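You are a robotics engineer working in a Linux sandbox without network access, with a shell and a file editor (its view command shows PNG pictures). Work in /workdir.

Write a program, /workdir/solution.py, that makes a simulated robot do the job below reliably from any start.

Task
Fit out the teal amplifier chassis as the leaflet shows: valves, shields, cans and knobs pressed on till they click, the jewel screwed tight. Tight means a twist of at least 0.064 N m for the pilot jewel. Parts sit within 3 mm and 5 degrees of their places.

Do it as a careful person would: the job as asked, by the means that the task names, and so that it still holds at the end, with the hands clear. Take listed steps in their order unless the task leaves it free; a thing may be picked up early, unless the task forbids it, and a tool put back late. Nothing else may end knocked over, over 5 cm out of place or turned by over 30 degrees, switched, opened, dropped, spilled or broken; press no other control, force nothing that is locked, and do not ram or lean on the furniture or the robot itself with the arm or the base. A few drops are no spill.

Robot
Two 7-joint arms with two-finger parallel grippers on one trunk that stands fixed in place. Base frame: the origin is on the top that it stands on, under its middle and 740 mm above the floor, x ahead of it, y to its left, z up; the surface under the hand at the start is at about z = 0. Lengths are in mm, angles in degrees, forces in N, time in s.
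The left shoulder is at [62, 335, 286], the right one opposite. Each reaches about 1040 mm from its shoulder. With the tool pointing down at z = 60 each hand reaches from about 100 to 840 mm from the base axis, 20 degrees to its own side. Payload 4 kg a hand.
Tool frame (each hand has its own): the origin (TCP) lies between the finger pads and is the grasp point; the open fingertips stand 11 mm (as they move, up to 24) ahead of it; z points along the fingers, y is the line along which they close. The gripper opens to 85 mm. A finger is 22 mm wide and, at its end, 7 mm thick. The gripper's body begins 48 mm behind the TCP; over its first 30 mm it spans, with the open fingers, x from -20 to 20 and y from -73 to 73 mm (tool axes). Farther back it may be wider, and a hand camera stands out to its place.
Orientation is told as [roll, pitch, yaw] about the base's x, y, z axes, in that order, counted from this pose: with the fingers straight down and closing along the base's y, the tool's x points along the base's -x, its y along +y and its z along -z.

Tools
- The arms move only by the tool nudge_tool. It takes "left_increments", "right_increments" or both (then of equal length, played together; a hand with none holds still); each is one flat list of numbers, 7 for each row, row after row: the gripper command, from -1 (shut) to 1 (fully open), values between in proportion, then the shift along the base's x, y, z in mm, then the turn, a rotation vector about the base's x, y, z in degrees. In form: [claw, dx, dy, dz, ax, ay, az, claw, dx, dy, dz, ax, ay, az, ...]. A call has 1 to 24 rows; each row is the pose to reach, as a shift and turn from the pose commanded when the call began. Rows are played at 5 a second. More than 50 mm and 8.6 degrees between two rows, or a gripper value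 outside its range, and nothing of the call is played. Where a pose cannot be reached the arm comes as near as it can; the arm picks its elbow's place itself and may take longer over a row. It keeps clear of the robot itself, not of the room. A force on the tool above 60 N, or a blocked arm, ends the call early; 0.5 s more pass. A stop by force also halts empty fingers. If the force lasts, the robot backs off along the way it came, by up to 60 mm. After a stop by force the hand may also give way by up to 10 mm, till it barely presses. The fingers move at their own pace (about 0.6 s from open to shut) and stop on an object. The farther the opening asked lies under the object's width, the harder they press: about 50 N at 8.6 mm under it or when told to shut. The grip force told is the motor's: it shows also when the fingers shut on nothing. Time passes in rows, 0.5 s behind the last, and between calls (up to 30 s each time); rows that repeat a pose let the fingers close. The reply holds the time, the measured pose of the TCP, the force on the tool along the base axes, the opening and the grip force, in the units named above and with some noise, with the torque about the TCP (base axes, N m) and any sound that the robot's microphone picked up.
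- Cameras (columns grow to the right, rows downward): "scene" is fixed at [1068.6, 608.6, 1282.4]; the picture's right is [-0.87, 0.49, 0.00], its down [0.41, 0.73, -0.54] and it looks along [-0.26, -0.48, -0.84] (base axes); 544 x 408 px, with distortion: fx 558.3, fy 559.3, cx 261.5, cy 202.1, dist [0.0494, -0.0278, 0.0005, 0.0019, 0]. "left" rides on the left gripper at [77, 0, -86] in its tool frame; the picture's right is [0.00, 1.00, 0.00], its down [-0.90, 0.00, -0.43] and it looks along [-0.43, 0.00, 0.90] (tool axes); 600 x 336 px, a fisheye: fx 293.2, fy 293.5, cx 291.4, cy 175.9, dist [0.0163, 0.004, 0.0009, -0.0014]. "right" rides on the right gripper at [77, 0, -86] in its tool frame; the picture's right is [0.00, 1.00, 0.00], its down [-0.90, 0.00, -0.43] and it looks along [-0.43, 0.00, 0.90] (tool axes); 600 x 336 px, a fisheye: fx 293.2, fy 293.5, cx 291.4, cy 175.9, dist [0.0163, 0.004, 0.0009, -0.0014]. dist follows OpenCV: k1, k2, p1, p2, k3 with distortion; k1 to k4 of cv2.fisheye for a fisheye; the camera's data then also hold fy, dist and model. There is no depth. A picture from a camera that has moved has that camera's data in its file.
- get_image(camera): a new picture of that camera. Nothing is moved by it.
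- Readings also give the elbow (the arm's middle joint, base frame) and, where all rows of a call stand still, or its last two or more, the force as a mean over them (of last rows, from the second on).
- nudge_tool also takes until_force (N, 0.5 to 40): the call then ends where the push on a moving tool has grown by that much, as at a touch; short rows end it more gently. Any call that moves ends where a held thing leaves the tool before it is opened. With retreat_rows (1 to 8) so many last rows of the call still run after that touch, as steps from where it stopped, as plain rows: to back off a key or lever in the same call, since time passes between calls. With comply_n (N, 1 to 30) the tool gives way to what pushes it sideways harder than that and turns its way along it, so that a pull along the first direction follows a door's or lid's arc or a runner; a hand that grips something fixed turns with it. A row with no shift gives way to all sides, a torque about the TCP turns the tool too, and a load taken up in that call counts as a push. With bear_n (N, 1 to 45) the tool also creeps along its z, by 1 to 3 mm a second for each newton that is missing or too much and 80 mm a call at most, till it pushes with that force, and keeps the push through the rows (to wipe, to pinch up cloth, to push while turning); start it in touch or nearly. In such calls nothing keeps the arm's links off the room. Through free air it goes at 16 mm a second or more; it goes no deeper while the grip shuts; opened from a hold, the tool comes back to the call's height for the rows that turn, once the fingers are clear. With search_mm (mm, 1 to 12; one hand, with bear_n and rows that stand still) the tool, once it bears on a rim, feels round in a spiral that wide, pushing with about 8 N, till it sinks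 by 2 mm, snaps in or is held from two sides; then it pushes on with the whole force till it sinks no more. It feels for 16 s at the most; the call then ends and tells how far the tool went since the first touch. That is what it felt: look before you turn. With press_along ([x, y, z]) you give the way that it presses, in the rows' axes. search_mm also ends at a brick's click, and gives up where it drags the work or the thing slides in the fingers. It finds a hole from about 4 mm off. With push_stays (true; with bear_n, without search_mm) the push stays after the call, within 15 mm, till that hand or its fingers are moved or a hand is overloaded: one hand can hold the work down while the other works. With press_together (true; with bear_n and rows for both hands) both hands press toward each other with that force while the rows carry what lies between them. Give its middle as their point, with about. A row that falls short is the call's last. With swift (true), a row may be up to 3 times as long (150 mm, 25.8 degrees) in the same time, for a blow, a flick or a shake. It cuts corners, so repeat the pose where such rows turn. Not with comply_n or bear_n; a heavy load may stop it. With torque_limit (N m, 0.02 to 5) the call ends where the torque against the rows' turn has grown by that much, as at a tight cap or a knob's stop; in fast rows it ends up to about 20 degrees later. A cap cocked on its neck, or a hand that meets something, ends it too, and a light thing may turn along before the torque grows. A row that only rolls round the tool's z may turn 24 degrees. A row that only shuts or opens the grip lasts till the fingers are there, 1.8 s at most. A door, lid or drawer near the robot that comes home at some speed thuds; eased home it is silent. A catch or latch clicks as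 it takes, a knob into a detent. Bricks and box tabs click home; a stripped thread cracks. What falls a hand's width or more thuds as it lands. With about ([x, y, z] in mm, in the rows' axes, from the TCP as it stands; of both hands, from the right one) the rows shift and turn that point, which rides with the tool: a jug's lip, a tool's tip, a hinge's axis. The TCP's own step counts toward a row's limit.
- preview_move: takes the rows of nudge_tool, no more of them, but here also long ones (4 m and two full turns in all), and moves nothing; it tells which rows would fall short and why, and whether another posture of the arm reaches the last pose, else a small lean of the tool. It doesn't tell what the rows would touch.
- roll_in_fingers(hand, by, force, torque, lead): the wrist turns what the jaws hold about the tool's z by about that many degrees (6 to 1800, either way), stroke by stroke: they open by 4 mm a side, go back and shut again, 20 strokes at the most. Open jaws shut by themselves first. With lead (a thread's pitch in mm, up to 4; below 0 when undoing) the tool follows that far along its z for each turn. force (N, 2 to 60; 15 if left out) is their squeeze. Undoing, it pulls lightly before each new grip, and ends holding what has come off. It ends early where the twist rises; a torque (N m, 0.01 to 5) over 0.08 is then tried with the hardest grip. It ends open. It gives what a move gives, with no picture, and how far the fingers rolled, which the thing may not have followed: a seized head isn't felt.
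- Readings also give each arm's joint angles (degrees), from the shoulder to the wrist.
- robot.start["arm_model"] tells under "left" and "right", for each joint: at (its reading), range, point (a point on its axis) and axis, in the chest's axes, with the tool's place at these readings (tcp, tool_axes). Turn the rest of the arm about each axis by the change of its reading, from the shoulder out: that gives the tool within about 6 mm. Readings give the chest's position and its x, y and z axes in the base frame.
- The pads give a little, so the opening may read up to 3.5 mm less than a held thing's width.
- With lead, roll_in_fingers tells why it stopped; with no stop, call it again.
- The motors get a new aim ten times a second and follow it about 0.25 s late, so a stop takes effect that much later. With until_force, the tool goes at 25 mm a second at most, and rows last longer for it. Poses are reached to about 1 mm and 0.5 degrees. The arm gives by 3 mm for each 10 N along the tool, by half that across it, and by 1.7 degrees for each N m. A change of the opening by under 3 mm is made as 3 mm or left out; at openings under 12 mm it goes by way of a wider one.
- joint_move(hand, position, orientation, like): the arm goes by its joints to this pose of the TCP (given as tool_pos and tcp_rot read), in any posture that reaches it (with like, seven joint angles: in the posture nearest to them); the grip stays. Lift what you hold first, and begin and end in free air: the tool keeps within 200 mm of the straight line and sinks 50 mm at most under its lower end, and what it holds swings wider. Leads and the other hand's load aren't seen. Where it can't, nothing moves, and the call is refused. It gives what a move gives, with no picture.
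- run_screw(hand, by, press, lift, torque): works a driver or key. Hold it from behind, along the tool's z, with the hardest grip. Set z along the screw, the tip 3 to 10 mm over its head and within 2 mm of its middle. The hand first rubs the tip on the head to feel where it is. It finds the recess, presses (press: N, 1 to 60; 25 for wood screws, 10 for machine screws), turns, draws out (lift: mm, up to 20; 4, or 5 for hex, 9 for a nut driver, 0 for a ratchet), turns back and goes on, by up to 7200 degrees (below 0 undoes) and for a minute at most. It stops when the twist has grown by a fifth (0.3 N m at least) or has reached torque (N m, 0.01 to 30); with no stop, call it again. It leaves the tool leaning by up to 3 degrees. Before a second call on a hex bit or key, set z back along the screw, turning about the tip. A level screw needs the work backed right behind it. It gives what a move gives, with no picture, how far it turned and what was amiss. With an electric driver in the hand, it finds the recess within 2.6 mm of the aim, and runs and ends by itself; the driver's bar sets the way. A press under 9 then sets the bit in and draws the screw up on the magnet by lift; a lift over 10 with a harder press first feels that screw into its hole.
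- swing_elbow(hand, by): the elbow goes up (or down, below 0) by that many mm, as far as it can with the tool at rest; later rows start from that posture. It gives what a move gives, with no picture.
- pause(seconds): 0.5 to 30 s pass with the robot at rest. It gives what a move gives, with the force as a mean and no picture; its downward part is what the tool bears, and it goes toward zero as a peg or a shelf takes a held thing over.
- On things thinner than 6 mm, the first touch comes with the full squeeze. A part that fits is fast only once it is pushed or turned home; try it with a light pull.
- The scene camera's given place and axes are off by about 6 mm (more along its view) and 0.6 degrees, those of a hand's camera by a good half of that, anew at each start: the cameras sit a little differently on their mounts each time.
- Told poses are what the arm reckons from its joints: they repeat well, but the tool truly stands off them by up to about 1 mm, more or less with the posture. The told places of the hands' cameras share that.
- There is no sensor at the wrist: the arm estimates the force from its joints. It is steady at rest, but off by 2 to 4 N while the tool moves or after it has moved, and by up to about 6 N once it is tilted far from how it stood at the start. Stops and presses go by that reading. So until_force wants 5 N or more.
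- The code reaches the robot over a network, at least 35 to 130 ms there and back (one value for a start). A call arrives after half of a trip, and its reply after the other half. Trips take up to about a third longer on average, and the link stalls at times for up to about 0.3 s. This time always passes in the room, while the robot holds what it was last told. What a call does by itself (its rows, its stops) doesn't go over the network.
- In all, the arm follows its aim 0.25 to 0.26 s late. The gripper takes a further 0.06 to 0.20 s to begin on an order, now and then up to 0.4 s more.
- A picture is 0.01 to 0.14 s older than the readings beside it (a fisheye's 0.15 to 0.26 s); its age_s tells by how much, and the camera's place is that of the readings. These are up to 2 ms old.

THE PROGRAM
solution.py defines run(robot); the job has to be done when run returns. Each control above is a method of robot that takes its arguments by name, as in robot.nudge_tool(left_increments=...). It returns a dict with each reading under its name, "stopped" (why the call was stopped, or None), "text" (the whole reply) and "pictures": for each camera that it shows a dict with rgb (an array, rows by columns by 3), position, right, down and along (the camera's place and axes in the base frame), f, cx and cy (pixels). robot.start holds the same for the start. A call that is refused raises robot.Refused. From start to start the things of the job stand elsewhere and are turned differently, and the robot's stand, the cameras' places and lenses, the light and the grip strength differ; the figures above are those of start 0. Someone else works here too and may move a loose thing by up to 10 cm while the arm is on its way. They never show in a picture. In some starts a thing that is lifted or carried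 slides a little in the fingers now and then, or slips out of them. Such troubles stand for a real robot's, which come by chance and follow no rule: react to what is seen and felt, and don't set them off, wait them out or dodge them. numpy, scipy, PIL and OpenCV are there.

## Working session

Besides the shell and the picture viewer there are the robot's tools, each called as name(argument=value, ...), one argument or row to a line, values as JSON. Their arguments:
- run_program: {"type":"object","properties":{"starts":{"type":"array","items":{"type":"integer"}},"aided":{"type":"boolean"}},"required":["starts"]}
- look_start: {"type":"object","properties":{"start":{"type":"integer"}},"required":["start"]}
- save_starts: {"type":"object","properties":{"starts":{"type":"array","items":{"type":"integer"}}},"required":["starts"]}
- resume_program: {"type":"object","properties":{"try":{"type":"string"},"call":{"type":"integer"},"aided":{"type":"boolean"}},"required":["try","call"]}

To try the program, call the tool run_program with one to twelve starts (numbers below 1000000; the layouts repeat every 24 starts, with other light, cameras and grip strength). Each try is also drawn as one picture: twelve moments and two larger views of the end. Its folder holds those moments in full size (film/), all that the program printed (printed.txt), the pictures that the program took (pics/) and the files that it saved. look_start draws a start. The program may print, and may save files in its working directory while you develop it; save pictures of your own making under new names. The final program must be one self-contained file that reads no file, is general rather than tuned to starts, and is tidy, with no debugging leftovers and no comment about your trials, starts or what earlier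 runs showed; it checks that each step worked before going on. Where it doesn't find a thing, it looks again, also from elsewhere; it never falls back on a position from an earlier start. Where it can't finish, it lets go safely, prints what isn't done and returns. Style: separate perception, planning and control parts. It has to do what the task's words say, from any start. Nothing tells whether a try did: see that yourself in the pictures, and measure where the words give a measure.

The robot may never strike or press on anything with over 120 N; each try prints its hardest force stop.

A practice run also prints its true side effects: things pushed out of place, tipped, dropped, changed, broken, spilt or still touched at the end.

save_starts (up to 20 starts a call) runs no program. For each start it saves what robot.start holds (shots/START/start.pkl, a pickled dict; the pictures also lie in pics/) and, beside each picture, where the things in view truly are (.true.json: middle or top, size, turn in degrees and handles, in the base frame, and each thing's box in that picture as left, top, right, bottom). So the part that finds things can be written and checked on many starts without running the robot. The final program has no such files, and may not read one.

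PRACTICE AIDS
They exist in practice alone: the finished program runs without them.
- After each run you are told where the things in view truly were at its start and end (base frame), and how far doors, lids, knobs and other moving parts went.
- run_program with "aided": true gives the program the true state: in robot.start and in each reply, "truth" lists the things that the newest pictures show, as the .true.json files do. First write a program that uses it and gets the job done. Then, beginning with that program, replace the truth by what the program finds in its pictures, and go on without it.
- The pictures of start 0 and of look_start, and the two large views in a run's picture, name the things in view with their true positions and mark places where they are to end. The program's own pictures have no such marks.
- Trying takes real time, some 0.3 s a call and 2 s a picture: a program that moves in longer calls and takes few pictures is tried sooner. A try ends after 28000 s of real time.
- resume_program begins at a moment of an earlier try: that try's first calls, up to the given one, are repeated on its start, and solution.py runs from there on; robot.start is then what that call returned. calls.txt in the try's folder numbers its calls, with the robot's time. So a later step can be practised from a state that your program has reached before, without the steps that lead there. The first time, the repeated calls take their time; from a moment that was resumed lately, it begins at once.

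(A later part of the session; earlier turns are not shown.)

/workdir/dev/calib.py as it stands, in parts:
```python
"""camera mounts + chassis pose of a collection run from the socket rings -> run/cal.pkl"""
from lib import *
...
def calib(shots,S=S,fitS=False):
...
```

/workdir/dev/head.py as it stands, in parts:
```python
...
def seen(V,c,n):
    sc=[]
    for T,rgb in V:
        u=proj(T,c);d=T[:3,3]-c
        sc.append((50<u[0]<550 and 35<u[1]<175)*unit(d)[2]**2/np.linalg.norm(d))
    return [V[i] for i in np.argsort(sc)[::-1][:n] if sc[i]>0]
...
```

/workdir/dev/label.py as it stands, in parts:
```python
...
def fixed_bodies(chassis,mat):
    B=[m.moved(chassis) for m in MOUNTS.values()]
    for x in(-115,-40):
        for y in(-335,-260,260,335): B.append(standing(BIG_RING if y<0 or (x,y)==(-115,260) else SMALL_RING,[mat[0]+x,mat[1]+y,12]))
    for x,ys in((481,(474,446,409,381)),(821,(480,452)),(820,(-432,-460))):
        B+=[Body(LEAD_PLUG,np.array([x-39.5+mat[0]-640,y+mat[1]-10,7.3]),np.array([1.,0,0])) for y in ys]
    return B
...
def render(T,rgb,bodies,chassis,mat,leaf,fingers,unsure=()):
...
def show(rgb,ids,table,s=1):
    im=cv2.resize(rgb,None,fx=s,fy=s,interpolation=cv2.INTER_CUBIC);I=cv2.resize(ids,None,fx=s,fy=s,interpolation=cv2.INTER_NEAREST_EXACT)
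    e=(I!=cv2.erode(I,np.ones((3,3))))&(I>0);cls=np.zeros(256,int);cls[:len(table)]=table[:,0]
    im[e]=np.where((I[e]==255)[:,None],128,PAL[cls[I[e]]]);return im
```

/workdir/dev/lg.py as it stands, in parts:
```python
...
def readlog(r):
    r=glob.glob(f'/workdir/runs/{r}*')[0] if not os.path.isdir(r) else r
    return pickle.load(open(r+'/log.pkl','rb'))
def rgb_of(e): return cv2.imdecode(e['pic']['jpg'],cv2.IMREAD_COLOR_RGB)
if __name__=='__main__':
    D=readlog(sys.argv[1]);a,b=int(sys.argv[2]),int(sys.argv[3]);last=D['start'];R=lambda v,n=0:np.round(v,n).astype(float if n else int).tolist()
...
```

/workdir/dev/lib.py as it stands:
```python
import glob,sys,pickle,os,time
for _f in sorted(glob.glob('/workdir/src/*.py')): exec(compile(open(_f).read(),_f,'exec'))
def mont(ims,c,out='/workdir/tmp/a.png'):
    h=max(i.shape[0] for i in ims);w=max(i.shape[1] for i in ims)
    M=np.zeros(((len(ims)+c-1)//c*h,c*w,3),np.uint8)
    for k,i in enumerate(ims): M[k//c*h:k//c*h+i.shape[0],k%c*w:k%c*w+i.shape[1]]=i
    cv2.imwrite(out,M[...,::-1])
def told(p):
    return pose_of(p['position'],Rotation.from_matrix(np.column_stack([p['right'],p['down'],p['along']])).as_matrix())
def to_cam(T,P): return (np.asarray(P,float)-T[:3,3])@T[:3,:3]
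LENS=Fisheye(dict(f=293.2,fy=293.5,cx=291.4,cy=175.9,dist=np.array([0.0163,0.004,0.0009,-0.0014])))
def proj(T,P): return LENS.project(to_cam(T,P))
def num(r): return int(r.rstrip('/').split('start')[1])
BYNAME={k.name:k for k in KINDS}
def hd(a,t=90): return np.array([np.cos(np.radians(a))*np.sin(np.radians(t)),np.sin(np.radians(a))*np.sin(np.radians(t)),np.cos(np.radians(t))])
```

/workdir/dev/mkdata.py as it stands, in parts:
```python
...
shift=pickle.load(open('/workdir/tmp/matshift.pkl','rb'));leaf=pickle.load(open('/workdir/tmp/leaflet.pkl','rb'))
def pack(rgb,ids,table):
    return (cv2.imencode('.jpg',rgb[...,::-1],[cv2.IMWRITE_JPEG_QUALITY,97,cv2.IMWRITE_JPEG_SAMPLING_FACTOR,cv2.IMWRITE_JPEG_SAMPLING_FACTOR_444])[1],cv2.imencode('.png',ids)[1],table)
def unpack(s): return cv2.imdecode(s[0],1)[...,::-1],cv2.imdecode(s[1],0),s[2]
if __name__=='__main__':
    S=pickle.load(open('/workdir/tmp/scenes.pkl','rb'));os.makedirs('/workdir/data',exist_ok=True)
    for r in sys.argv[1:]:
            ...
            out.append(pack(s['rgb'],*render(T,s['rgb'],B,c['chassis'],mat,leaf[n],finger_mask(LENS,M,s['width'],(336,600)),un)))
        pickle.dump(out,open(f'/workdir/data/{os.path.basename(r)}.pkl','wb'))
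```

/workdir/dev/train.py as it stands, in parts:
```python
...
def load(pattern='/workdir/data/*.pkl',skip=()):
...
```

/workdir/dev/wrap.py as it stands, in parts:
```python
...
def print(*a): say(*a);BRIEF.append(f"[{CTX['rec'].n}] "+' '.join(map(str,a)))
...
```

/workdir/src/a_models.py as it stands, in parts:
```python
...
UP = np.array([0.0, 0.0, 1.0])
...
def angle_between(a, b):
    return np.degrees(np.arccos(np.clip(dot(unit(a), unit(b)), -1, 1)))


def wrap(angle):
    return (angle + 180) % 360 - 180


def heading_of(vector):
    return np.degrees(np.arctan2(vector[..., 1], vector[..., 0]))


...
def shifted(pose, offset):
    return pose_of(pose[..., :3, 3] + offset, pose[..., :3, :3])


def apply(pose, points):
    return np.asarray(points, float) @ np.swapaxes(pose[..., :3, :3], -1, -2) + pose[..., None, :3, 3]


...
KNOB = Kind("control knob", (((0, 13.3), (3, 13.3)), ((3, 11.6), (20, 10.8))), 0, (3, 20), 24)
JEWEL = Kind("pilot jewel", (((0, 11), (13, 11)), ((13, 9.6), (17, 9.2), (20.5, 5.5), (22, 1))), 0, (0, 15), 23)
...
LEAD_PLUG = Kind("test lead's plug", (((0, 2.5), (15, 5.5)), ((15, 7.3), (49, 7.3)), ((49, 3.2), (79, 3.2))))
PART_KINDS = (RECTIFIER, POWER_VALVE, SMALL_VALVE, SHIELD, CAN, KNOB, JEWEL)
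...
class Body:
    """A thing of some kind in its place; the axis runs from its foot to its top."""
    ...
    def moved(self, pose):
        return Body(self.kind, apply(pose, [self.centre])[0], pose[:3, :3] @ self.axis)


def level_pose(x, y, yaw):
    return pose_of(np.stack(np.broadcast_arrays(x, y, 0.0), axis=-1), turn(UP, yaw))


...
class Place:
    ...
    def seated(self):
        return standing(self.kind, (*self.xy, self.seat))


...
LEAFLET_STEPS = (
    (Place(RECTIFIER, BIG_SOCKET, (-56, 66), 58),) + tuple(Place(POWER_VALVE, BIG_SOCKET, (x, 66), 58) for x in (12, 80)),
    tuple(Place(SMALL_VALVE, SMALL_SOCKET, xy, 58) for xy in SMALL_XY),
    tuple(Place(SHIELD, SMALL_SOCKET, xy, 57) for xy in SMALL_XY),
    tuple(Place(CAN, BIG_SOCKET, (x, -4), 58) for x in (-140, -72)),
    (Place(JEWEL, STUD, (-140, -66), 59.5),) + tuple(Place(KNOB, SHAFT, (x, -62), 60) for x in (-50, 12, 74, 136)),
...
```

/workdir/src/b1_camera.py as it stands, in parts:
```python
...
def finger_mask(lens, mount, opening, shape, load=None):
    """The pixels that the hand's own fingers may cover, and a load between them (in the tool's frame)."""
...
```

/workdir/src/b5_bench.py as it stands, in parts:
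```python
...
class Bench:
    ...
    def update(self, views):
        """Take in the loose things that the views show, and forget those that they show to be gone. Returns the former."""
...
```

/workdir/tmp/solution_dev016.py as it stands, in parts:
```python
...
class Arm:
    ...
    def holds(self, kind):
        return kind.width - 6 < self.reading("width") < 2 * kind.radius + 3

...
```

run_program(
  starts=[48,49,50,51,52,53,54,55,56,57,58,60],
  aided=true,
)

```text
start 48: the program ran to its end; ended at 2097 s after 1053 calls; force stops 0; side effects: none; picture: runs/027_start48/film.png
truly, at the start (base frame, mm): valve amplifier chassis middle [580.0, 24.0, 62.0], turned 13.0 degrees; small valve middle [463.0, 369.0, 10.0], turned 87.0 degrees; small valve middle [671.0, 194.0, 22.0], turned 172.0 degrees; small valve middle [679.0, 272.0, 22.0], turned 97.0 degrees; valve shield middle [618.0, 274.0, 25.0], turned 146.0 degrees; valve shield middle [624.0, 328.0, 25.0], turned -59.0 degrees; valve shield middle [450.0, -268.0, 25.0], turned 153.0 degrees; power valve middle [510.0, -462.0, 18.0], turned 136.0 degrees; power valve middle [539.0, 382.0, 18.0], turned 92.0 degrees; rectifier valve middle [614.0, -441.0, 16.0], turned -83.0 degrees; capacitor can middle [567.0, -335.0, 28.0], turned -75.0 degrees; capacitor can middle [689.0, -451.0, 16.0], turned -179.0 degrees; control knob middle [749.0, -433.0, 16.0], turned -127.0 degrees; control knob middle [727.0, -292.0, 22.0], turned -12.0 degrees; control knob middle [497.0, 266.0, 22.0], turned 31.0 degrees; control knob middle [691.0, 371.0, 12.0], turned -179.0 degrees
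truly, at the end (base frame, mm): valve amplifier chassis middle [581.0, 24.0, 62.0], turned 13.0 degrees; small valve middle [581.0, 26.0, 86.0], turned -84.0 degrees; small valve middle [641.0, 40.0, 86.0], turned -138.0 degrees; valve shield middle [701.0, 55.0, 88.0], turned 106.0 degrees; valve shield middle [581.0, 26.0, 88.0], turned 151.0 degrees; valve shield middle [641.0, 40.0, 88.0], turned -72.0 degrees; power valve middle [577.0, 91.0, 105.0], turned 128.0 degrees; power valve middle [644.0, 107.0, 105.0], turned 48.0 degrees; rectifier valve middle [511.0, 75.0, 98.0], turned 168.0 degrees; capacitor can middle [446.0, -12.0, 88.0], turned -76.0 degrees; capacitor can middle [512.0, 4.0, 88.0], turned -94.0 degrees; control knob middle [547.0, -48.0, 70.0], turned 109.0 degrees; control knob middle [667.0, -19.0, 70.0], turned 28.0 degrees; control knob middle [728.0, -5.0, 70.0], turned -120.0 degrees; control knob middle [607.0, -34.0, 70.0], turned -157.0 degrees; pilot jewel middle [460.0, -72.0, 71.0], turned -3.0 degrees
[597] valve shield: the arm fell short
[769] control knob: the arm fell short
[1053] All parts are fitted.
[1053] cpu 116 calls 1053 pics 223 MB 281

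start 49: the program ran to its end; ended at 1944 s after 918 calls; force stops 0; side effects: none; picture: runs/027_start49/film.png
truly, at the start (base frame, mm): valve amplifier chassis middle [565.0, -102.0, 62.0], turned 180.0 degrees; small valve middle [643.0, 370.0, 10.0], turned 91.0 degrees; small valve middle [439.0, 296.0, 22.0], turned -41.0 degrees; small valve middle [537.0, 167.0, 22.0], turned -59.0 degrees; valve shield middle [505.0, 382.0, 13.0], turned -142.0 degrees; valve shield middle [515.0, 214.0, 25.0], turned 169.0 degrees; valve shield middle [393.0, -273.0, 13.0], turned -155.0 degrees; power valve middle [391.0, -352.0, 18.0], turned 163.0 degrees; power valve middle [686.0, 152.0, 30.0], turned -37.0 degrees; rectifier valve middle [700.0, -343.0, 28.0], turned 157.0 degrees; capacitor can middle [761.0, -279.0, 24.0], turned -29.0 degrees; capacitor can middle [411.0, -436.0, 19.0], turned -77.0 degrees; control knob middle [492.0, -238.0, 22.0], turned 156.0 degrees; control knob middle [611.0, -341.0, 22.0], turned 109.0 degrees; control knob middle [491.0, 170.0, 22.0], turned 178.0 degrees; control knob middle [544.0, 362.0, 10.0], turned 80.0 degrees
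truly, at the end (base frame, mm): valve amplifier chassis middle [566.0, -102.0, 62.0], turned 180.0 degrees; small valve middle [566.0, -104.0, 86.0], turned 71.0 degrees; small valve middle [504.0, -104.0, 86.0], turned 72.0 degrees; valve shield middle [566.0, -104.0, 88.0], turned -159.0 degrees; valve shield middle [504.0, -104.0, 88.0], turned 42.0 degrees; valve shield middle [442.0, -104.0, 89.0], turned 86.0 degrees; power valve middle [554.0, -168.0, 105.0], turned 4.0 degrees; power valve middle [486.0, -168.0, 105.0], turned 103.0 degrees; rectifier valve middle [622.0, -169.0, 98.0], turned 112.0 degrees; capacitor can middle [706.0, -99.0, 88.0], turned 168.0 degrees; capacitor can middle [638.0, -99.0, 88.0], turned 114.0 degrees; control knob middle [492.0, -40.0, 70.0], turned 112.0 degrees; control knob middle [616.0, -41.0, 70.0], turned 161.0 degrees; control knob middle [554.0, -40.0, 70.0], turned 14.0 degrees; control knob middle [430.0, -40.0, 70.0], turned 178.0 degrees; pilot jewel middle [706.0, -37.0, 71.0], turned 84.0 degrees
[918] All parts are fitted.
[918] cpu 110 calls 918 pics 204 MB 283

start 50: the program ran to its end; ended at 5863 s after 3204 calls; force stops 0; side effects: ps green a on the floor; ps green b on the floor; ps green on the floor; ps yellow was pushed out of place; picture: runs/027_start50/film.png
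truly, at the start (base frame, mm): valve amplifier chassis middle [687.0, 79.0, 62.0], turned 178.0 degrees; small valve middle [542.0, 396.0, 22.0], turned 145.0 degrees; small valve middle [675.0, 452.0, 10.0], turned -96.0 degrees; small valve middle [604.0, 259.0, 22.0], turned 40.0 degrees; valve shield middle [796.0, 428.0, 25.0], turned 83.0 degrees; valve shield middle [546.0, 496.0, 13.0], turned 145.0 degrees; valve shield middle [500.0, -288.0, 13.0], turned -147.0 degrees; power valve middle [755.0, -368.0, 18.0], turned -91.0 degrees; power valve middle [553.0, 262.0, 30.0], turned -29.0 degrees; rectifier valve middle [474.0, -108.0, 16.0], turned -37.0 degrees; capacitor can middle [807.0, -255.0, 28.0], turned 139.0 degrees; capacitor can middle [643.0, -235.0, 28.0], turned 109.0 degrees; control knob middle [543.0, -345.0, 12.0], turned -172.0 degrees; control knob middle [798.0, -133.0, 22.0], turned 47.0 degrees; control knob middle [670.0, 299.0, 22.0], turned 74.0 degrees; control knob middle [676.0, 350.0, 22.0], turned -77.0 degrees
truly, at the end (base frame, mm): valve amplifier chassis middle [688.0, 78.0, 62.0], turned 178.0 degrees; valve shield middle [564.0, 79.0, 88.0], turned 59.0 degrees; valve shield middle [688.0, 76.0, 88.0], turned 73.0 degrees; valve shield middle [626.0, 78.0, 88.0], turned -34.0 degrees; power valve middle [606.0, 14.0, 105.0], turned -139.0 degrees; power valve middle [674.0, 12.0, 105.0], turned 85.0 degrees; rectifier valve middle [742.0, 11.0, 98.0], turned -169.0 degrees; capacitor can middle [760.0, 80.0, 88.0], turned 130.0 degrees; capacitor can middle [828.0, 78.0, 88.0], turned 130.0 degrees; control knob middle [631.0, -91.0, 22.0], turned -13.0 degrees; control knob middle [554.0, 144.0, 70.0], turned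 2.0 degrees; control knob middle [719.0, 198.0, 24.0], turned -133.0 degrees; control knob middle [616.0, 142.0, 70.0], turned 58.0 degrees; pilot jewel middle [830.0, 140.0, 71.0], turned 114.0 degrees; yellow patch plug middle [499.0, 475.0, 7.0], turned -122.0 degrees; yellow patch plug middle [491.0, 459.0, 7.0], turned -132.0 degrees
[848] control knob: the arm fell short
[872] control knob: the arm fell short
[902] control knob: the arm fell short
[929] control knob: the part slipped out
[1199] control knob: the arm fell short
[1295] control knob: the arm fell short
[1697] control knob: the arm fell short
[1740] control knob: the arm fell short
[1774] control knob: the arm fell short
[3159] Not fitted: control knob, control knob
[3159] cpu 317 calls 3159 pics 562 MB 560

start 51: the program ran to its end; ended at 2667 s after 1303 calls; force stops 0; side effects: none; picture: runs/027_start51/film.png
truly, at the start (base frame, mm): valve amplifier chassis middle [630.0, -49.0, 62.0], turned -161.0 degrees; small valve middle [683.0, 243.0, 22.0], turned -168.0 degrees; small valve middle [653.0, 271.0, 22.0], turned -19.0 degrees; small valve middle [561.0, 336.0, 22.0], turned -59.0 degrees; valve shield middle [549.0, 444.0, 13.0], turned -103.0 degrees; valve shield middle [654.0, 332.0, 25.0], turned 1.0 degrees; valve shield middle [736.0, -398.0, 19.0], turned 24.0 degrees; power valve middle [683.0, -419.0, 21.0], turned -157.0 degrees; power valve middle [677.0, 407.0, 26.0], turned 64.0 degrees; rectifier valve middle [440.0, -257.0, 16.0], turned -148.0 degrees; capacitor can middle [675.0, -248.0, 28.0], turned 65.0 degrees; capacitor can middle [543.0, -404.0, 16.0], turned -91.0 degrees; control knob middle [562.0, -246.0, 22.0], turned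 108.0 degrees; control knob middle [467.0, -390.0, 10.0], turned 140.0 degrees; control knob middle [745.0, 215.0, 22.0], turned 71.0 degrees; control knob middle [741.0, 388.0, 22.0], turned 26.0 degrees
truly, at the end (base frame, mm): valve amplifier chassis middle [631.0, -49.0, 62.0], turned -161.0 degrees; small valve middle [573.0, -71.0, 86.0], turned 117.0 degrees; small valve middle [514.0, -91.0, 86.0], turned 23.0 degrees; valve shield middle [573.0, -71.0, 88.0], turned -72.0 degrees; valve shield middle [632.0, -51.0, 88.0], turned 93.0 degrees; valve shield middle [514.0, -91.0, 88.0], turned 87.0 degrees; power valve middle [577.0, -137.0, 105.0], turned 2.0 degrees; power valve middle [641.0, -115.0, 105.0], turned 116.0 degrees; rectifier valve middle [705.0, -93.0, 98.0], turned -92.0 degrees; capacitor can middle [698.0, -22.0, 88.0], turned 170.0 degrees; capacitor can middle [762.0, 0.0, 88.0], turned 147.0 degrees; control knob middle [599.0, 6.0, 70.0], turned 114.0 degrees; control knob middle [482.0, -34.0, 70.0], turned 155.0 degrees; control knob middle [541.0, -14.0, 70.0], turned -1.0 degrees; control knob middle [658.0, 26.0, 70.0], turned -46.0 degrees; green patch plug middle [443.0, 474.0, 7.0], turned 80.0 degrees
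[142] power valve: the part slipped out
[526] valve shield: the part slipped out
[1303] All parts are fitted.
[1303] cpu 165 calls 1303 pics 326 MB 378

start 52: the program ran to its end; ended at 2485 s after 1201 calls; force stops 0; side effects: none; picture: runs/027_start52/film.png
truly, at the start (base frame, mm): valve amplifier chassis middle [596.0, 1.0, 62.0], turned -65.0 degrees; small valve middle [719.0, 359.0, 22.0], turned 56.0 degrees; small valve middle [734.0, 257.0, 22.0], turned 180.0 degrees; small valve middle [489.0, 413.0, 14.0], turned 102.0 degrees; valve shield middle [537.0, 321.0, 25.0], turned 115.0 degrees; valve shield middle [641.0, 292.0, 25.0], turned 177.0 degrees; valve shield middle [672.0, -400.0, 13.0], turned 51.0 degrees; power valve middle [462.0, -393.0, 18.0], turned 1.0 degrees; power valve middle [525.0, 270.0, 60.0], turned -90.0 degrees; rectifier valve middle [684.0, -305.0, 28.0], turned -140.0 degrees; capacitor can middle [560.0, -281.0, 28.0], turned -57.0 degrees; capacitor can middle [737.0, -403.0, 16.0], turned 127.0 degrees; control knob middle [814.0, -309.0, 15.0], turned 85.0 degrees; control knob middle [766.0, -256.0, 22.0], turned -47.0 degrees; control knob middle [651.0, 405.0, 10.0], turned -167.0 degrees; control knob middle [581.0, 440.0, 12.0], turned 175.0 degrees
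truly, at the end (base frame, mm): valve amplifier chassis middle [596.0, 1.0, 62.0], turned -65.0 degrees; small valve middle [650.0, -111.0, 86.0], turned -154.0 degrees; small valve middle [624.0, -55.0, 87.0], turned -173.0 degrees; small valve middle [598.0, 2.0, 86.0], turned -133.0 degrees; valve shield middle [624.0, -55.0, 88.0], turned -179.0 degrees; valve shield middle [650.0, -111.0, 88.0], turned 112.0 degrees; valve shield middle [598.0, 2.0, 88.0], turned -34.0 degrees; power valve middle [661.0, 18.0, 105.0], turned 145.0 degrees; power valve middle [690.0, -44.0, 105.0], turned 57.0 degrees; rectifier valve middle [633.0, 79.0, 98.0], turned 176.0 degrees; capacitor can middle [562.0, 64.0, 88.0], turned 124.0 degrees; capacitor can middle [534.0, 126.0, 88.0], turned 159.0 degrees; control knob middle [545.0, -36.0, 70.0], turned -146.0 degrees; control knob middle [597.0, -149.0, 70.0], turned 148.0 degrees; control knob middle [571.0, -92.0, 70.0], turned -76.0 degrees; control knob middle [519.0, 20.0, 70.0], turned 22.0 degrees
[446] valve shield: the part slipped out
[566] valve shield: the arm fell short
[658] valve shield: something is in the part's way
[1201] All parts are fitted.
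[1201] cpu 148 calls 1201 pics 291 MB 338

start 53: the program ran to its end; ended at 2048 s after 980 calls; force stops 0; side effects: none; picture: runs/027_start53/film.png
truly, at the start (base frame, mm): valve amplifier chassis middle [602.0, -9.0, 62.0], turned -88.0 degrees; small valve middle [713.0, 413.0, 10.0], turned -98.0 degrees; small valve middle [642.0, 407.0, 10.0], turned 101.0 degrees; small valve middle [519.0, 380.0, 22.0], turned -120.0 degrees; valve shield middle [526.0, 218.0, 25.0], turned -111.0 degrees; valve shield middle [721.0, 252.0, 25.0], turned -116.0 degrees; valve shield middle [446.0, -377.0, 13.0], turned 72.0 degrees; power valve middle [367.0, -232.0, 18.0], turned 145.0 degrees; power valve middle [525.0, 270.0, 60.0], turned -90.0 degrees; rectifier valve middle [540.0, -390.0, 23.0], turned -120.0 degrees; capacitor can middle [568.0, -309.0, 28.0], turned 135.0 degrees; capacitor can middle [736.0, -304.0, 28.0], turned 141.0 degrees; control knob middle [715.0, -398.0, 10.0], turned 6.0 degrees; control knob middle [819.0, -335.0, 10.0], turned 174.0 degrees; control knob middle [565.0, 339.0, 22.0], turned -43.0 degrees; control knob middle [749.0, 319.0, 22.0], turned -126.0 degrees
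truly, at the end (base frame, mm): valve amplifier chassis middle [602.0, -9.0, 62.0], turned -88.0 degrees; valve shield middle [608.0, -133.0, 88.0], turned -129.0 degrees; valve shield middle [606.0, -71.0, 88.0], turned -33.0 degrees; valve shield middle [604.0, -9.0, 88.0], turned 117.0 degrees; power valve middle [671.0, -87.0, 105.0], turned -146.0 degrees; power valve middle [669.0, -19.0, 105.0], turned -134.0 degrees; rectifier valve middle [667.0, 49.0, 98.0], turned -103.0 degrees; capacitor can middle [596.0, 63.0, 88.0], turned 139.0 degrees; capacitor can middle [594.0, 130.0, 88.0], turned 47.0 degrees; control knob middle [543.0, -85.0, 70.0], turned 97.0 degrees; control knob middle [545.0, -147.0, 70.0], turned 51.0 degrees; control knob middle [539.0, 39.0, 70.0], turned -29.0 degrees; control knob middle [541.0, -23.0, 70.0], turned 55.0 degrees; pilot jewel middle [532.0, 129.0, 71.0], turned 118.0 degrees; green patch plug middle [443.0, 474.0, 7.0], turned 80.0 degrees; green patch plug middle [443.0, 446.0, 7.0], turned 53.0 degrees
[482] valve shield: the part slipped out
[980] All parts are fitted.
[980] cpu 122 calls 980 pics 251 MB 293

start 54: the program ran to its end; ended at 482 s after 243 calls; force stops 0; side effects: none; picture: runs/027_start54/film.png
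truly, at the start (base frame, mm): valve amplifier chassis middle [615.0, 10.0, 62.0], turned 90.0 degrees; small valve middle [587.0, 385.0, 22.0], turned 173.0 degrees; small valve middle [673.0, 405.0, 10.0], turned 92.0 degrees; small valve middle [580.0, 237.0, 22.0], turned 75.0 degrees; valve shield middle [547.0, 406.0, 13.0], turned 88.0 degrees; valve shield middle [582.0, 297.0, 25.0], turned 105.0 degrees; valve shield middle [792.0, -199.0, 25.0], turned -104.0 degrees; power valve middle [779.0, -399.0, 18.0], turned 112.0 degrees; power valve middle [525.0, 270.0, 60.0], turned -90.0 degrees; rectifier valve middle [437.0, -273.0, 16.0], turned -120.0 degrees; capacitor can middle [618.0, -407.0, 16.0], turned -94.0 degrees; capacitor can middle [670.0, -401.0, 20.0], turned -141.0 degrees; control knob middle [744.0, -216.0, 22.0], turned -78.0 degrees; control knob middle [750.0, -271.0, 22.0], turned 22.0 degrees; control knob middle [672.0, 292.0, 22.0], turned -50.0 degrees; control knob middle [740.0, 280.0, 22.0], turned -75.0 degrees
truly, at the end (base frame, mm): valve amplifier chassis middle [615.0, 10.0, 62.0], turned 90.0 degrees; small valve middle [587.0, 385.0, 22.0], turned 172.0 degrees; small valve middle [673.0, 405.0, 10.0], turned 92.0 degrees; small valve middle [580.0, 237.0, 22.0], turned 75.0 degrees; valve shield middle [547.0, 406.0, 13.0], turned 88.0 degrees; valve shield middle [582.0, 297.0, 25.0], turned 105.0 degrees; valve shield middle [792.0, -199.0, 25.0], turned -104.0 degrees; power valve middle [549.0, 90.0, 105.0], turned -146.0 degrees; power valve middle [549.0, 22.0, 105.0], turned -146.0 degrees; rectifier valve middle [437.0, -273.0, 16.0], turned -120.0 degrees; capacitor can middle [618.0, -408.0, 16.0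], turned -94.0 degrees; capacitor can middle [670.0, -401.0, 19.0], turned -142.0 degrees; control knob middle [744.0, -216.0, 22.0], turned -78.0 degrees; control knob middle [750.0, -271.0, 22.0], turned 22.0 degrees; control knob middle [672.0, 292.0, 22.0], turned -50.0 degrees; control knob middle [740.0, 280.0, 22.0], turned -75.0 degrees
 valve: there is no free way
[201] rectifier valve: there is no free way
[210] rectifier valve: there is no free way
[219] rectifier valve: there is no free way
[228] rectifier valve: there is no free way
[237] rectifier valve: there is no free way
[243] Not fitted: rectifier valve, small valve, small valve, small valve, valve shield, valve shield, valve shield, capacitor can, capacitor can, pilot jewel, control knob, control knob, control knob, control knob
[243] cpu 52 calls 243 pics 77 MB 262

start 55: the program ran to its end; ended at 1520 s after 906 calls; force stops 0; side effects: none; picture: runs/027_start55/film.png
truly, at the start (base frame, mm): valve amplifier chassis middle [615.0, 60.0, 62.0], turned 90.0 degrees; small valve middle [487.0, 459.0, 15.0], turned -43.0 degrees; small valve middle [704.0, 337.0, 22.0], turned -7.0 degrees; small valve middle [660.0, 368.0, 22.0], turned 125.0 degrees; valve shield middle [574.0, 467.0, 19.0], turned 133.0 degrees; valve shield middle [712.0, 471.0, 15.0], turned -118.0 degrees; valve shield middle [807.0, -348.0, 13.0], turned -64.0 degrees; power valve middle [602.0, -345.0, 25.0], turned -59.0 degrees; power valve middle [525.0, 320.0, 60.0], turned -90.0 degrees; rectifier valve middle [825.0, -183.0, 21.0], turned -42.0 degrees; capacitor can middle [443.0, -130.0, 16.0], turned -177.0 degrees; capacitor can middle [727.0, -335.0, 24.0], turned -99.0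 degrees; control knob middle [553.0, -359.0, 10.0], turned -90.0 degrees; control knob middle [682.0, -156.0, 22.0], turned 161.0 degrees; control knob middle [734.0, 299.0, 22.0], turned -89.0 degrees; control knob middle [750.0, 395.0, 22.0], turned -90.0 degrees
truly, at the end (base frame, mm): valve amplifier chassis middle [615.0, 60.0, 62.0], turned 90.0 degrees; small valve middle [488.0, 459.0, 15.0], turned -49.0 degrees; small valve middle [774.0, 126.0, 22.0], turned 92.0 degrees; small valve middle [613.0, 184.0, 86.0], turned 85.0 degrees; valve shield middle [574.0, 468.0, 19.0], turned 133.0 degrees; valve shield middle [712.0, 471.0, 15.0], turned -116.0 degrees; valve shield middle [807.0, -348.0, 13.0], turned -64.0 degrees; power valve middle [549.0, 140.0, 105.0], turned 57.0 degrees; power valve middle [549.0, 72.0, 105.0], turned 84.0 degrees; rectifier valve middle [549.0, 4.0, 98.0], turned 70.0 degrees; capacitor can middle [443.0, -130.0, 16.0], turned -177.0 degrees; capacitor can middle [731.0, -336.0, 23.0], turned -59.0 degrees; control knob middle [553.0, -359.0, 10.0], turned -90.0 degrees; control knob middle [682.0, -156.0, 22.0], turned 161.0 degrees; control knob middle [734.0, 299.0, 22.0], turned -89.0 degrees; control knob middle [750.0, 395.0, 22.0], turned -90.0 degrees
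fell short
[755] small valve: the arm fell short
[760] small valve: the arm fell short
[765] small valve: the arm fell short
[770] small valve: the arm fell short
[775] small valve: the arm fell short
[780] small valve: the arm fell short
[825] small valve: the arm fell short
[828] Not fitted: small valve, small valve, valve shield, valve shield, valve shield, capacitor can, capacitor can, pilot jewel, control knob, control knob, control knob, control knob
[828] cpu 139 calls 828 pics 156 MB 341

start 56: the program ran to its end; ended at 4400 s after 2386 calls; force stops 0; side effects: none; picture: runs/027_start56/film.png
truly, at the start (base frame, mm): valve amplifier chassis middle [615.0, 10.0, 62.0], turned 90.0 degrees; small valve middle [723.0, 413.0, 10.0], turned -45.0 degrees; small valve middle [628.0, 228.0, 22.0], turned 89.0 degrees; small valve middle [601.0, 431.0, 10.0], turned 66.0 degrees; valve shield middle [676.0, 312.0, 25.0], turned 91.0 degrees; valve shield middle [567.0, 343.0, 25.0], turned 165.0 degrees; valve shield middle [674.0, -211.0, 25.0], turned -104.0 degrees; power valve middle [666.0, -263.0, 30.0], turned -136.0 degrees; power valve middle [525.0, 270.0, 60.0], turned -90.0 degrees; rectifier valve middle [516.0, -460.0, 16.0], turned 113.0 degrees; capacitor can middle [648.0, -447.0, 19.0], turned -170.0 degrees; capacitor can middle [551.0, -208.0, 28.0], turned 19.0 degrees; control knob middle [819.0, -183.0, 10.0], turned -97.0 degrees; control knob middle [547.0, -382.0, 16.0], turned -173.0 degrees; control knob middle [724.0, 362.0, 22.0], turned 130.0 degrees; control knob middle [621.0, 290.0, 22.0], turned -60.0 degrees
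truly, at the end (base frame, mm): valve amplifier chassis middle [615.0, 10.0, 62.0], turned 90.0 degrees; small valve middle [723.0, 413.0, 10.0], turned -45.0 degrees; small valve middle [766.0, 227.0, 22.0], turned -151.0 degrees; small valve middle [613.0, 10.0, 86.0], turned -83.0 degrees; valve shield middle [676.0, 312.0, 25.0], turned 91.0 degrees; valve shield middle [567.0, 343.0, 25.0], turned 165.0 degrees; valve shield middle [674.0, -211.0, 25.0], turned -104.0 degrees; power valve middle [549.0, 90.0, 105.0], turned 148.0 degrees; power valve middle [549.0, 22.0, 105.0], turned -16.0 degrees; rectifier valve middle [549.0, -46.0, 98.0], turned -172.0 degrees; capacitor can middle [648.0, -447.0, 19.0], turned -170.0 degrees; capacitor can middle [553.0, -208.0, 28.0], turned 18.0 degrees; control knob middle [819.0, -183.0, 10.0], turned -97.0 degrees; control knob middle [547.0, -383.0, 16.0], turned -173.0 degrees; control knob middle [724.0, 362.0, 22.0], turned 130.0 degrees; control knob middle [621.0, 290.0, 22.0], turned -60.0 degrees

[1557] small valve: the arm fell short
[1596] small valve: the arm fell short
[1634] small valve: the arm fell short
[1671] small valve: the arm fell short
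[1708] small valve: the arm fell short
[1743] small valve: the arm fell short
[2191] small valve: the arm fell short
[2364] Not fitted: small valve, small valve, valve shield, valve shield, valve shield, capacitor can, capacitor can, pilot jewel, control knob, control knob, control knob, control knob
[2364] cpu 233 calls 2364 pics 386 MB 468

start 57: the program ran to its end; ended at 1440 s after 756 calls; force stops 0; side effects: none; picture: runs/027_start57/film.png
truly, at the start (base frame, mm): valve amplifier chassis middle [696.0, 21.0, 62.0], turned 1.0 degrees; small valve middle [656.0, 284.0, 22.0], turned 42.0 degrees; small valve middle [623.0, 461.0, 10.0], turned 69.0 degrees; small valve middle [760.0, 355.0, 22.0], turned 99.0 degrees; valve shield middle [674.0, 335.0, 25.0], turned -131.0 degrees; valve shield middle [677.0, 467.0, 18.0], turned 155.0 degrees; valve shield middle [658.0, -243.0, 25.0], turned -95.0 degrees; power valve middle [682.0, -146.0, 30.0], turned -172.0 degrees; power valve middle [547.0, 455.0, 26.0], turned 43.0 degrees; rectifier valve middle [649.0, -349.0, 21.0], turned -31.0 degrees; capacitor can middle [749.0, -359.0, 16.0], turned -72.0 degrees; capacitor can middle [624.0, -176.0, 28.0], turned -41.0 degrees; control knob middle [504.0, -207.0, 12.0], turned -94.0 degrees; control knob middle [843.0, -155.0, 22.0], turned 134.0 degrees; control knob middle [758.0, 413.0, 22.0], turned -148.0 degrees; control knob middle [612.0, 305.0, 22.0], turned 170.0 degrees
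truly, at the end (base frame, mm): valve amplifier chassis middle [697.0, 21.0, 62.0], turned 1.0 degrees; small valve middle [696.0, 23.0, 86.0], turned -121.0 degrees; small valve middle [759.0, 24.0, 86.0], turned -124.0 degrees; valve shield middle [758.0, 24.0, 88.0], turned -87.0 degrees; valve shield middle [707.0, 238.0, 25.0], turned -90.0 degrees; valve shield middle [820.0, 26.0, 88.0], turned 175.0 degrees; power valve middle [775.0, 90.0, 105.0], turned -169.0 degrees; power valve middle [706.0, 87.0, 105.0], turned 67.0 degrees; rectifier valve middle [639.0, 86.0, 98.0], turned 95.0 degrees; capacitor can middle [749.0, -359.0, 16.0], turned -72.0 degrees; capacitor can middle [625.0, -176.0, 28.0], turned -49.0 degrees; control knob middle [504.0, -207.0, 12.0], turned -94.0 degrees; control knob middle [843.0, -155.0, 22.0], turned 134.0 degrees; control knob middle [759.0, 413.0, 22.0], turned -148.0 degrees; control knob middle [612.0, 305.0, 22.0], turned 170.0 degrees; pilot jewel middle [815.0, -304.0, 23.0], turned 80.0 degrees
 the arm fell short
[606] valve shield: the arm fell short
[626] valve shield: the arm fell short
[646] valve shield: the arm fell short
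[666] valve shield: the arm fell short
[686] valve shield: the arm fell short
[706] valve shield: the arm fell short
[726] valve shield: the arm fell short
[746] valve shield: the arm fell short
[756] Not fitted: valve shield, capacitor can, capacitor can, pilot jewel, control knob, control knob, control knob, control knob
[756] cpu 92 calls 756 pics 157 MB 275

start 58: the program ran to its end; ended at 1967 s after 1014 calls; force stops 0; side effects: none; picture: runs/027_start58/film.png
truly, at the start (base frame, mm): valve amplifier chassis middle [594.0, 17.0, 62.0], turned -1.0 degrees; small valve middle [654.0, 348.0, 22.0], turned -73.0 degrees; small valve middle [626.0, 286.0, 22.0], turned 151.0 degrees; small valve middle [602.0, 359.0, 22.0], turned -135.0 degrees; valve shield middle [678.0, 278.0, 25.0], turned -1.0 degrees; valve shield middle [529.0, 282.0, 25.0], turned -106.0 degrees; valve shield middle [760.0, -331.0, 13.0], turned 65.0 degrees; power valve middle [395.0, -137.0, 18.0], turned -165.0 degrees; power valve middle [475.0, 320.0, 60.0], turned -90.0 degrees; rectifier valve middle [444.0, -366.0, 16.0], turned -31.0 degrees; capacitor can middle [581.0, -352.0, 16.0], turned 12.0 degrees; capacitor can middle [646.0, -336.0, 23.0], turned -103.0 degrees; control knob middle [766.0, -220.0, 10.0], turned 1.0 degrees; control knob middle [417.0, -288.0, 15.0], turned -26.0 degrees; control knob middle [537.0, 464.0, 10.0], turned -3.0 degrees; control knob middle [615.0, 455.0, 12.0], turned 31.0 degrees
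truly, at the end (base frame, mm): valve amplifier chassis middle [595.0, 18.0, 62.0], turned -1.0 degrees; small valve middle [595.0, 20.0, 86.0], turned -94.0 degrees; small valve middle [657.0, 19.0, 86.0], turned -154.0 degrees; valve shield middle [719.0, 18.0, 88.0], turned 176.0 degrees; valve shield middle [595.0, 20.0, 88.0], turned -104.0 degrees; valve shield middle [657.0, 19.0, 88.0], turned -122.0 degrees; power valve middle [608.0, 83.0, 105.0], turned 116.0 degrees; power valve middle [676.0, 83.0, 105.0], turned -12.0 degrees; rectifier valve middle [540.0, 84.0, 98.0], turned 4.0 degrees; capacitor can middle [523.0, 14.0, 88.0], turned 57.0 degrees; capacitor can middle [455.0, 15.0, 88.0], turned 70.0 degrees; control knob middle [730.0, -46.0, 70.0], turned 1.0 degrees; control knob middle [606.0, -45.0, 70.0], turned 167.0 degrees; control knob middle [668.0, -45.0, 70.0], turned 102.0 degrees; control knob middle [544.0, -44.0, 70.0], turned -52.0 degrees; pilot jewel middle [454.0, -47.0, 71.0], turned -123.0 degrees
[208] small valve: the part is not where it was
[410] valve shield: something is in the fingers' way
[1014] All parts are fitted.
[1014] cpu 106 calls 1014 pics 210 MB 283

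start 60: the program ran to its end; ended at 4246 s after 2193 calls; force stops 0; side effects: none; picture: runs/027_start60/film.png
truly, at the start (base frame, mm): valve amplifier chassis middle [565.0, -40.0, 62.0], turned 90.0 degrees; small valve middle [438.0, 306.0, 22.0], turned 119.0 degrees; small valve middle [703.0, 160.0, 22.0], turned 12.0 degrees; small valve middle [528.0, 368.0, 10.0], turned 127.0 degrees; valve shield middle [637.0, 369.0, 13.0], turned 158.0 degrees; valve shield middle [600.0, 285.0, 25.0], turned 146.0 degrees; valve shield middle [760.0, -444.0, 13.0], turned -152.0 degrees; power valve middle [632.0, -337.0, 30.0], turned 54.0 degrees; power valve middle [475.0, 220.0, 60.0], turned -90.0 degrees; rectifier valve middle [402.0, -292.0, 16.0], turned 31.0 degrees; capacitor can middle [491.0, -434.0, 23.0], turned -56.0 degrees; capacitor can middle [555.0, -415.0, 28.0], turned 78.0 degrees; control knob middle [720.0, -257.0, 22.0], turned -173.0 degrees; control knob middle [609.0, -465.0, 12.0], turned 178.0 degrees; control knob middle [523.0, 301.0, 22.0], turned -174.0 degrees; control knob middle [630.0, 224.0, 22.0], turned -87.0 degrees
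truly, at the end (base frame, mm): valve amplifier chassis middle [565.0, -40.0, 62.0], turned 90.0 degrees; valve shield middle [563.0, 22.0, 88.0], turned -94.0 degrees; valve shield middle [563.0, -40.0, 88.0], turned -57.0 degrees; valve shield middle [564.0, 84.0, 88.0], turned 42.0 degrees; power valve middle [499.0, 40.0, 105.0], turned 130.0 degrees; power valve middle [499.0, -28.0, 105.0], turned 70.0 degrees; rectifier valve middle [499.0, -96.0, 98.0], turned 130.0 degrees; capacitor can middle [569.0, -180.0, 88.0], turned -82.0 degrees; capacitor can middle [569.0, -112.0, 88.0], turned 91.0 degrees; control knob middle [627.0, -90.0, 70.0], turned -142.0 degrees; control knob middle [609.0, -465.0, 12.0], turned 178.0 degrees; control knob middle [726.0, 94.0, 22.0], turned -69.0 degrees; control knob middle [628.0, 96.0, 70.0], turned 155.0 degrees; pilot jewel middle [631.0, -180.0, 71.0], turned -37.0 degrees; red patch lead middle [600.0, -496.0, 3.0]; orange band t-shirt middle [256.0, -445.0, 40.0], its own corners (two of the hem, then the upper outer ends) [[254.0, -375.0, 1.0], [288.0, -454.0, 2.0], [159.0, -456.0, 1.0], [326.0, -387.0, 1.0]], the middle of its top edge [198.0, -518.0, 9.0], 16% lying open
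^^^^^^^^^^^^^^^^^^^^^^^^^^^^^^^^^^^^^^^^^
  File "solution.py", line 2663, in f
    r=getattr(s.r,name)(**k);s.n+=1;side=k.get('camera') or k.get('hand') or ('left' if 'left_increments' in k else 'right')
           ~~~~~~~~~~~~^^
Refused: row 23 steps farther than a row can; nothing moved

[2191] cpu 242 calls 2191 pics 483 MB 387
```

```bash
cd /workdir && pkill -f "while true" ; grep Mem tmp/top.txt | awk '{print $3}' | sort -n | tail -1
cat > dev/mktask.py <<'E'
"""mktask.py runs...: labelled pictures of aided task runs -> data/<run>.pkl"""
from lg import *
from label import *
from mkdata import pack,shift,leaf
from calib import calib
from scipy.optimize import linear_sum_assignment as lsa
SC=pickle.load(open('/workdir/tmp/scenes.pkl','rb'))
def place_of(k,xy): return [p for st in LEAFLET_STEPS for p in st if p.kind.name==k and p.xy==xy][0]
def cal_of(r,P):
    f=r+'/cal.pkl'
    if not os.path.exists(f):
        sh=[dict(e['pic'],rgb=rgb_of(e),side=e['side'],truth=e['r']['truth']) for e in P if 'get_to_know_bench>circle' in e['stack']]
        c=calib(sh);pickle.dump({k:c[k] for k in('mount','chassis','med','n')},open(f,'wb'))
    return pickle.load(open(f,'rb'))
def scenes(r,D=None):
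    """for each picture: (entry, camera pose, chassis, bodies with .w weights, unsure bodies, held body in tool frame)"""
    D=D or readlog(r);n=num(r)%24;P=[e for e in D['log'] if 'pic' in e];c=cal_of(r,P)
    known=collections.defaultdict(dict)
    for e in P:
        for k,p,a,su,ev in e['loose']: known[k][tuple(p.round(2))]=(p,a,e['n'])
    state=[dict(name=k,centre=np.array(p,float),axis=a,ok=ok,tilt=angle_between(a,UP),first=True) for k,p,a,ok in SC[n]]
    ch0=P[0]['r']['truth'][0];out=[];holds=collections.defaultdict(list)
    for e in P:
        T=e['r']['truth'];ch=c['chassis'];tc=[t for t in T if 'chassis' in t['name']]
        if tc:
            d=np.subtract(tc[0]['centre'],ch0['centre'])
            if np.linalg.norm(d)>3 or abs(wrap(tc[0]['yaw']-ch0['yaw']))>1: ch=level_pose(*tc[0]['centre'][:2],tc[0]['yaw'])
            else: ch=shifted(ch,.7*d)
        for kind in PART_KINDS:
            A=[s for s in state if s['name']==kind.name];B=[t for t in T if t['name']==kind.name]
            for s in A: s['now']=False
            if not B: continue
            for i,j in zip(*lsa(np.sqrt(np.linalg.norm(np.array([s['centre'] for s in A])[:,None]-[t['centre'] for t in B],axis=-1)))):
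                s,t=A[i],B[j];p=np.array(t['centre']);s['now']=True
                if np.linalg.norm(p-s['centre'])<2.1 and abs(t['tilt']-s['tilt'])<3 and s['ok']: s['centre']=p;continue
                s['first']=False;near=sorted([(np.linalg.norm(q-p)+abs(angle_between(a,UP)-t['tilt'])/3,m,a) for q,a,m in known[kind.name].values() if m>e['n']-40 and np.linalg.norm(q-p)<25],key=lambda x:x[0])
                ax,ok=UP,t['tilt']<3
                if not ok and near:
                    a=near[0][2]
                    if abs(t['tilt']-90)<5: ax=max((hd(t['yaw']+k,t['tilt']) for k in(90,-90)),key=lambda q:q@a);ok=ax@a>.93
                    else: ax=hd(heading_of(a),t['tilt']);ok=near[0][0]<4
                s.update(centre=p,axis=ax,ok=ok,tilt=t['tilt'])
        bodies=[];unsure=[];held=None;rest=list(state)
        for k,xy in e['fitted']:
            b=place_of(k,xy).seated.moved(ch);b.w=1.5;bodies.append(b);A=[s for s in rest if s['name']==k]
            s=min(A,key=lambda s:np.linalg.norm(s['centre']-b.centre)*s['now']+20*(not s['now']));rest=[q for q in rest if q is not s]
            if s['now'] and np.linalg.norm(s['centre']-b.centre)>3: unsure.append(b)
        if e['held']:
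            h=Body(BYNAME[e['held'][0]],*e['held'][1:3]);w=h.moved(e['tool']);A=[s for s in rest if s['name']==h.kind.name]
            s=min(A,key=lambda s:np.linalg.norm(s['centre']-w.centre)*s['now']+45*(not s['now']))
            if h.kind.width-6<e['width']:
                rest=[q for q in rest if q is not s];ok=True
                if s['now']:
                    h.centre=apply(np.linalg.inv(e['tool']),[s['centre']])[0];ok=abs(s['tilt']-w.tilt)<3.6 and abs(h.centre[1])<3;h.centre[1]=0
                    s['ok']=False
                else: s.update(centre=w.centre,ok=False,first=False);ok=h.kind is JEWEL
                held=h;held.ok=ok;holds[(e['side'],h.kind.name,round(e['held'][2][0],3),round(e['held'][2][2],3))].append(h)
        for s in rest:
            if s['name']==JEWEL.name and not s['now'] and not s['first']:
                q=[x for x in e['loose'] if x[0]==JEWEL.name]
                if q: s.update(centre=q[0][1],axis=q[0][2],ok=q[0][4]>0)
            b=Body(BYNAME[s['name']],s['centre'],s['axis']);b.w=.35 if s['first'] else 3 if s['tilt']<3 and b.kind not in(KNOB,JEWEL) else 1.;bodies.append(b)
            if not s['ok']: unsure.append(b)
        plugs=[t for t in T if 'patch plug' in t['name']];fx=fixed_bodies(ch,np.add((640,10),shift[n]))
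        if any(min(np.linalg.norm(b.centre-t['centre']) for b in fx if b.kind is LEAD_PLUG)>9 for t in plugs): break
        out.append([e,told(e['pic'])@c['mount'][e['side']],ch,bodies+fx,unsure,held])
    for H in holds.values():
        C=np.array([h.centre for h in H])
        for h,p in zip(H,C): h.centre=C[np.linalg.norm(C-p,axis=1)<2.2].mean(0)
    return out,c
if __name__=='__main__':
  for r in sys.argv[1:]:
    n=num(r)%24;S,c=scenes(r);out=[];seen=[];mat=np.add((640,10),shift[n]);nh=nu=0
    for e,T,ch,B,un,held in S:
        key=(len(e['fitted']),e['held'] and e['held'][0])
        if sum(k==key and np.linalg.norm(t[:3]-T[:3])<12 for k,t in seen)>0: continue
        if 'survey' in e['stack'] and sum(k==key for k,t in seen)>45: continue
        seen.append((key,T))
        if held: b=held.moved(e['tool']);b.w=1.2;B=B+[b];un=un+([] if held.ok else [b]);nh+=held.ok
        rgb=rgb_of(e);ids,table=render(T,rgb,B,ch,mat,leaf[n],finger_mask(LENS,c['mount'][e['side']],e['width'],(336,600)),un);nu+=len(un)>0
        cen=np.array([proj(T,b.centre) for b in B]);w=np.ones(len(table),'f4')
        for j in range(3,len(table)):
            b=B[np.argmin(np.linalg.norm(cen-table[j,1:3],axis=1))];w[j]=getattr(b,'w',.7)*(5 if held and b is B[-1] else 1)
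        out.append(pack(rgb,ids,np.column_stack([table,w])))
    pickle.dump(out,open(f'/workdir/data/{os.path.basename(r)}.pkl','wb'));print(r[-11:],len(S),len(out),'held',nh,'with unsure',nu,'cal',c['n'],round(c['med'],2),flush=True)
E
cd dev && export OPENBLAS_NUM_THREADS=1 && time python3 mktask.py /workdir/runs/027_start49 && cat > ../tmp/vd.py <<'E'
import sys;sys.path.insert(0,'/workdir/dev')
from mkdata import *
D=pickle.load(open(f'/workdir/data/{sys.argv[1]}.pkl','rb'));mont([show(*unpack(D[int(i)])) for i in sys.argv[2:]],2)
E
python3 ../tmp/vd.py 027_start49 42 75 101 128 160 176
```

```text
2686
027_start49 204 197 held 56 with unsure 0 cal [28, 23] 0.21
real	0m42.962s
user	0m38.451s
sys	0m4.070s
```

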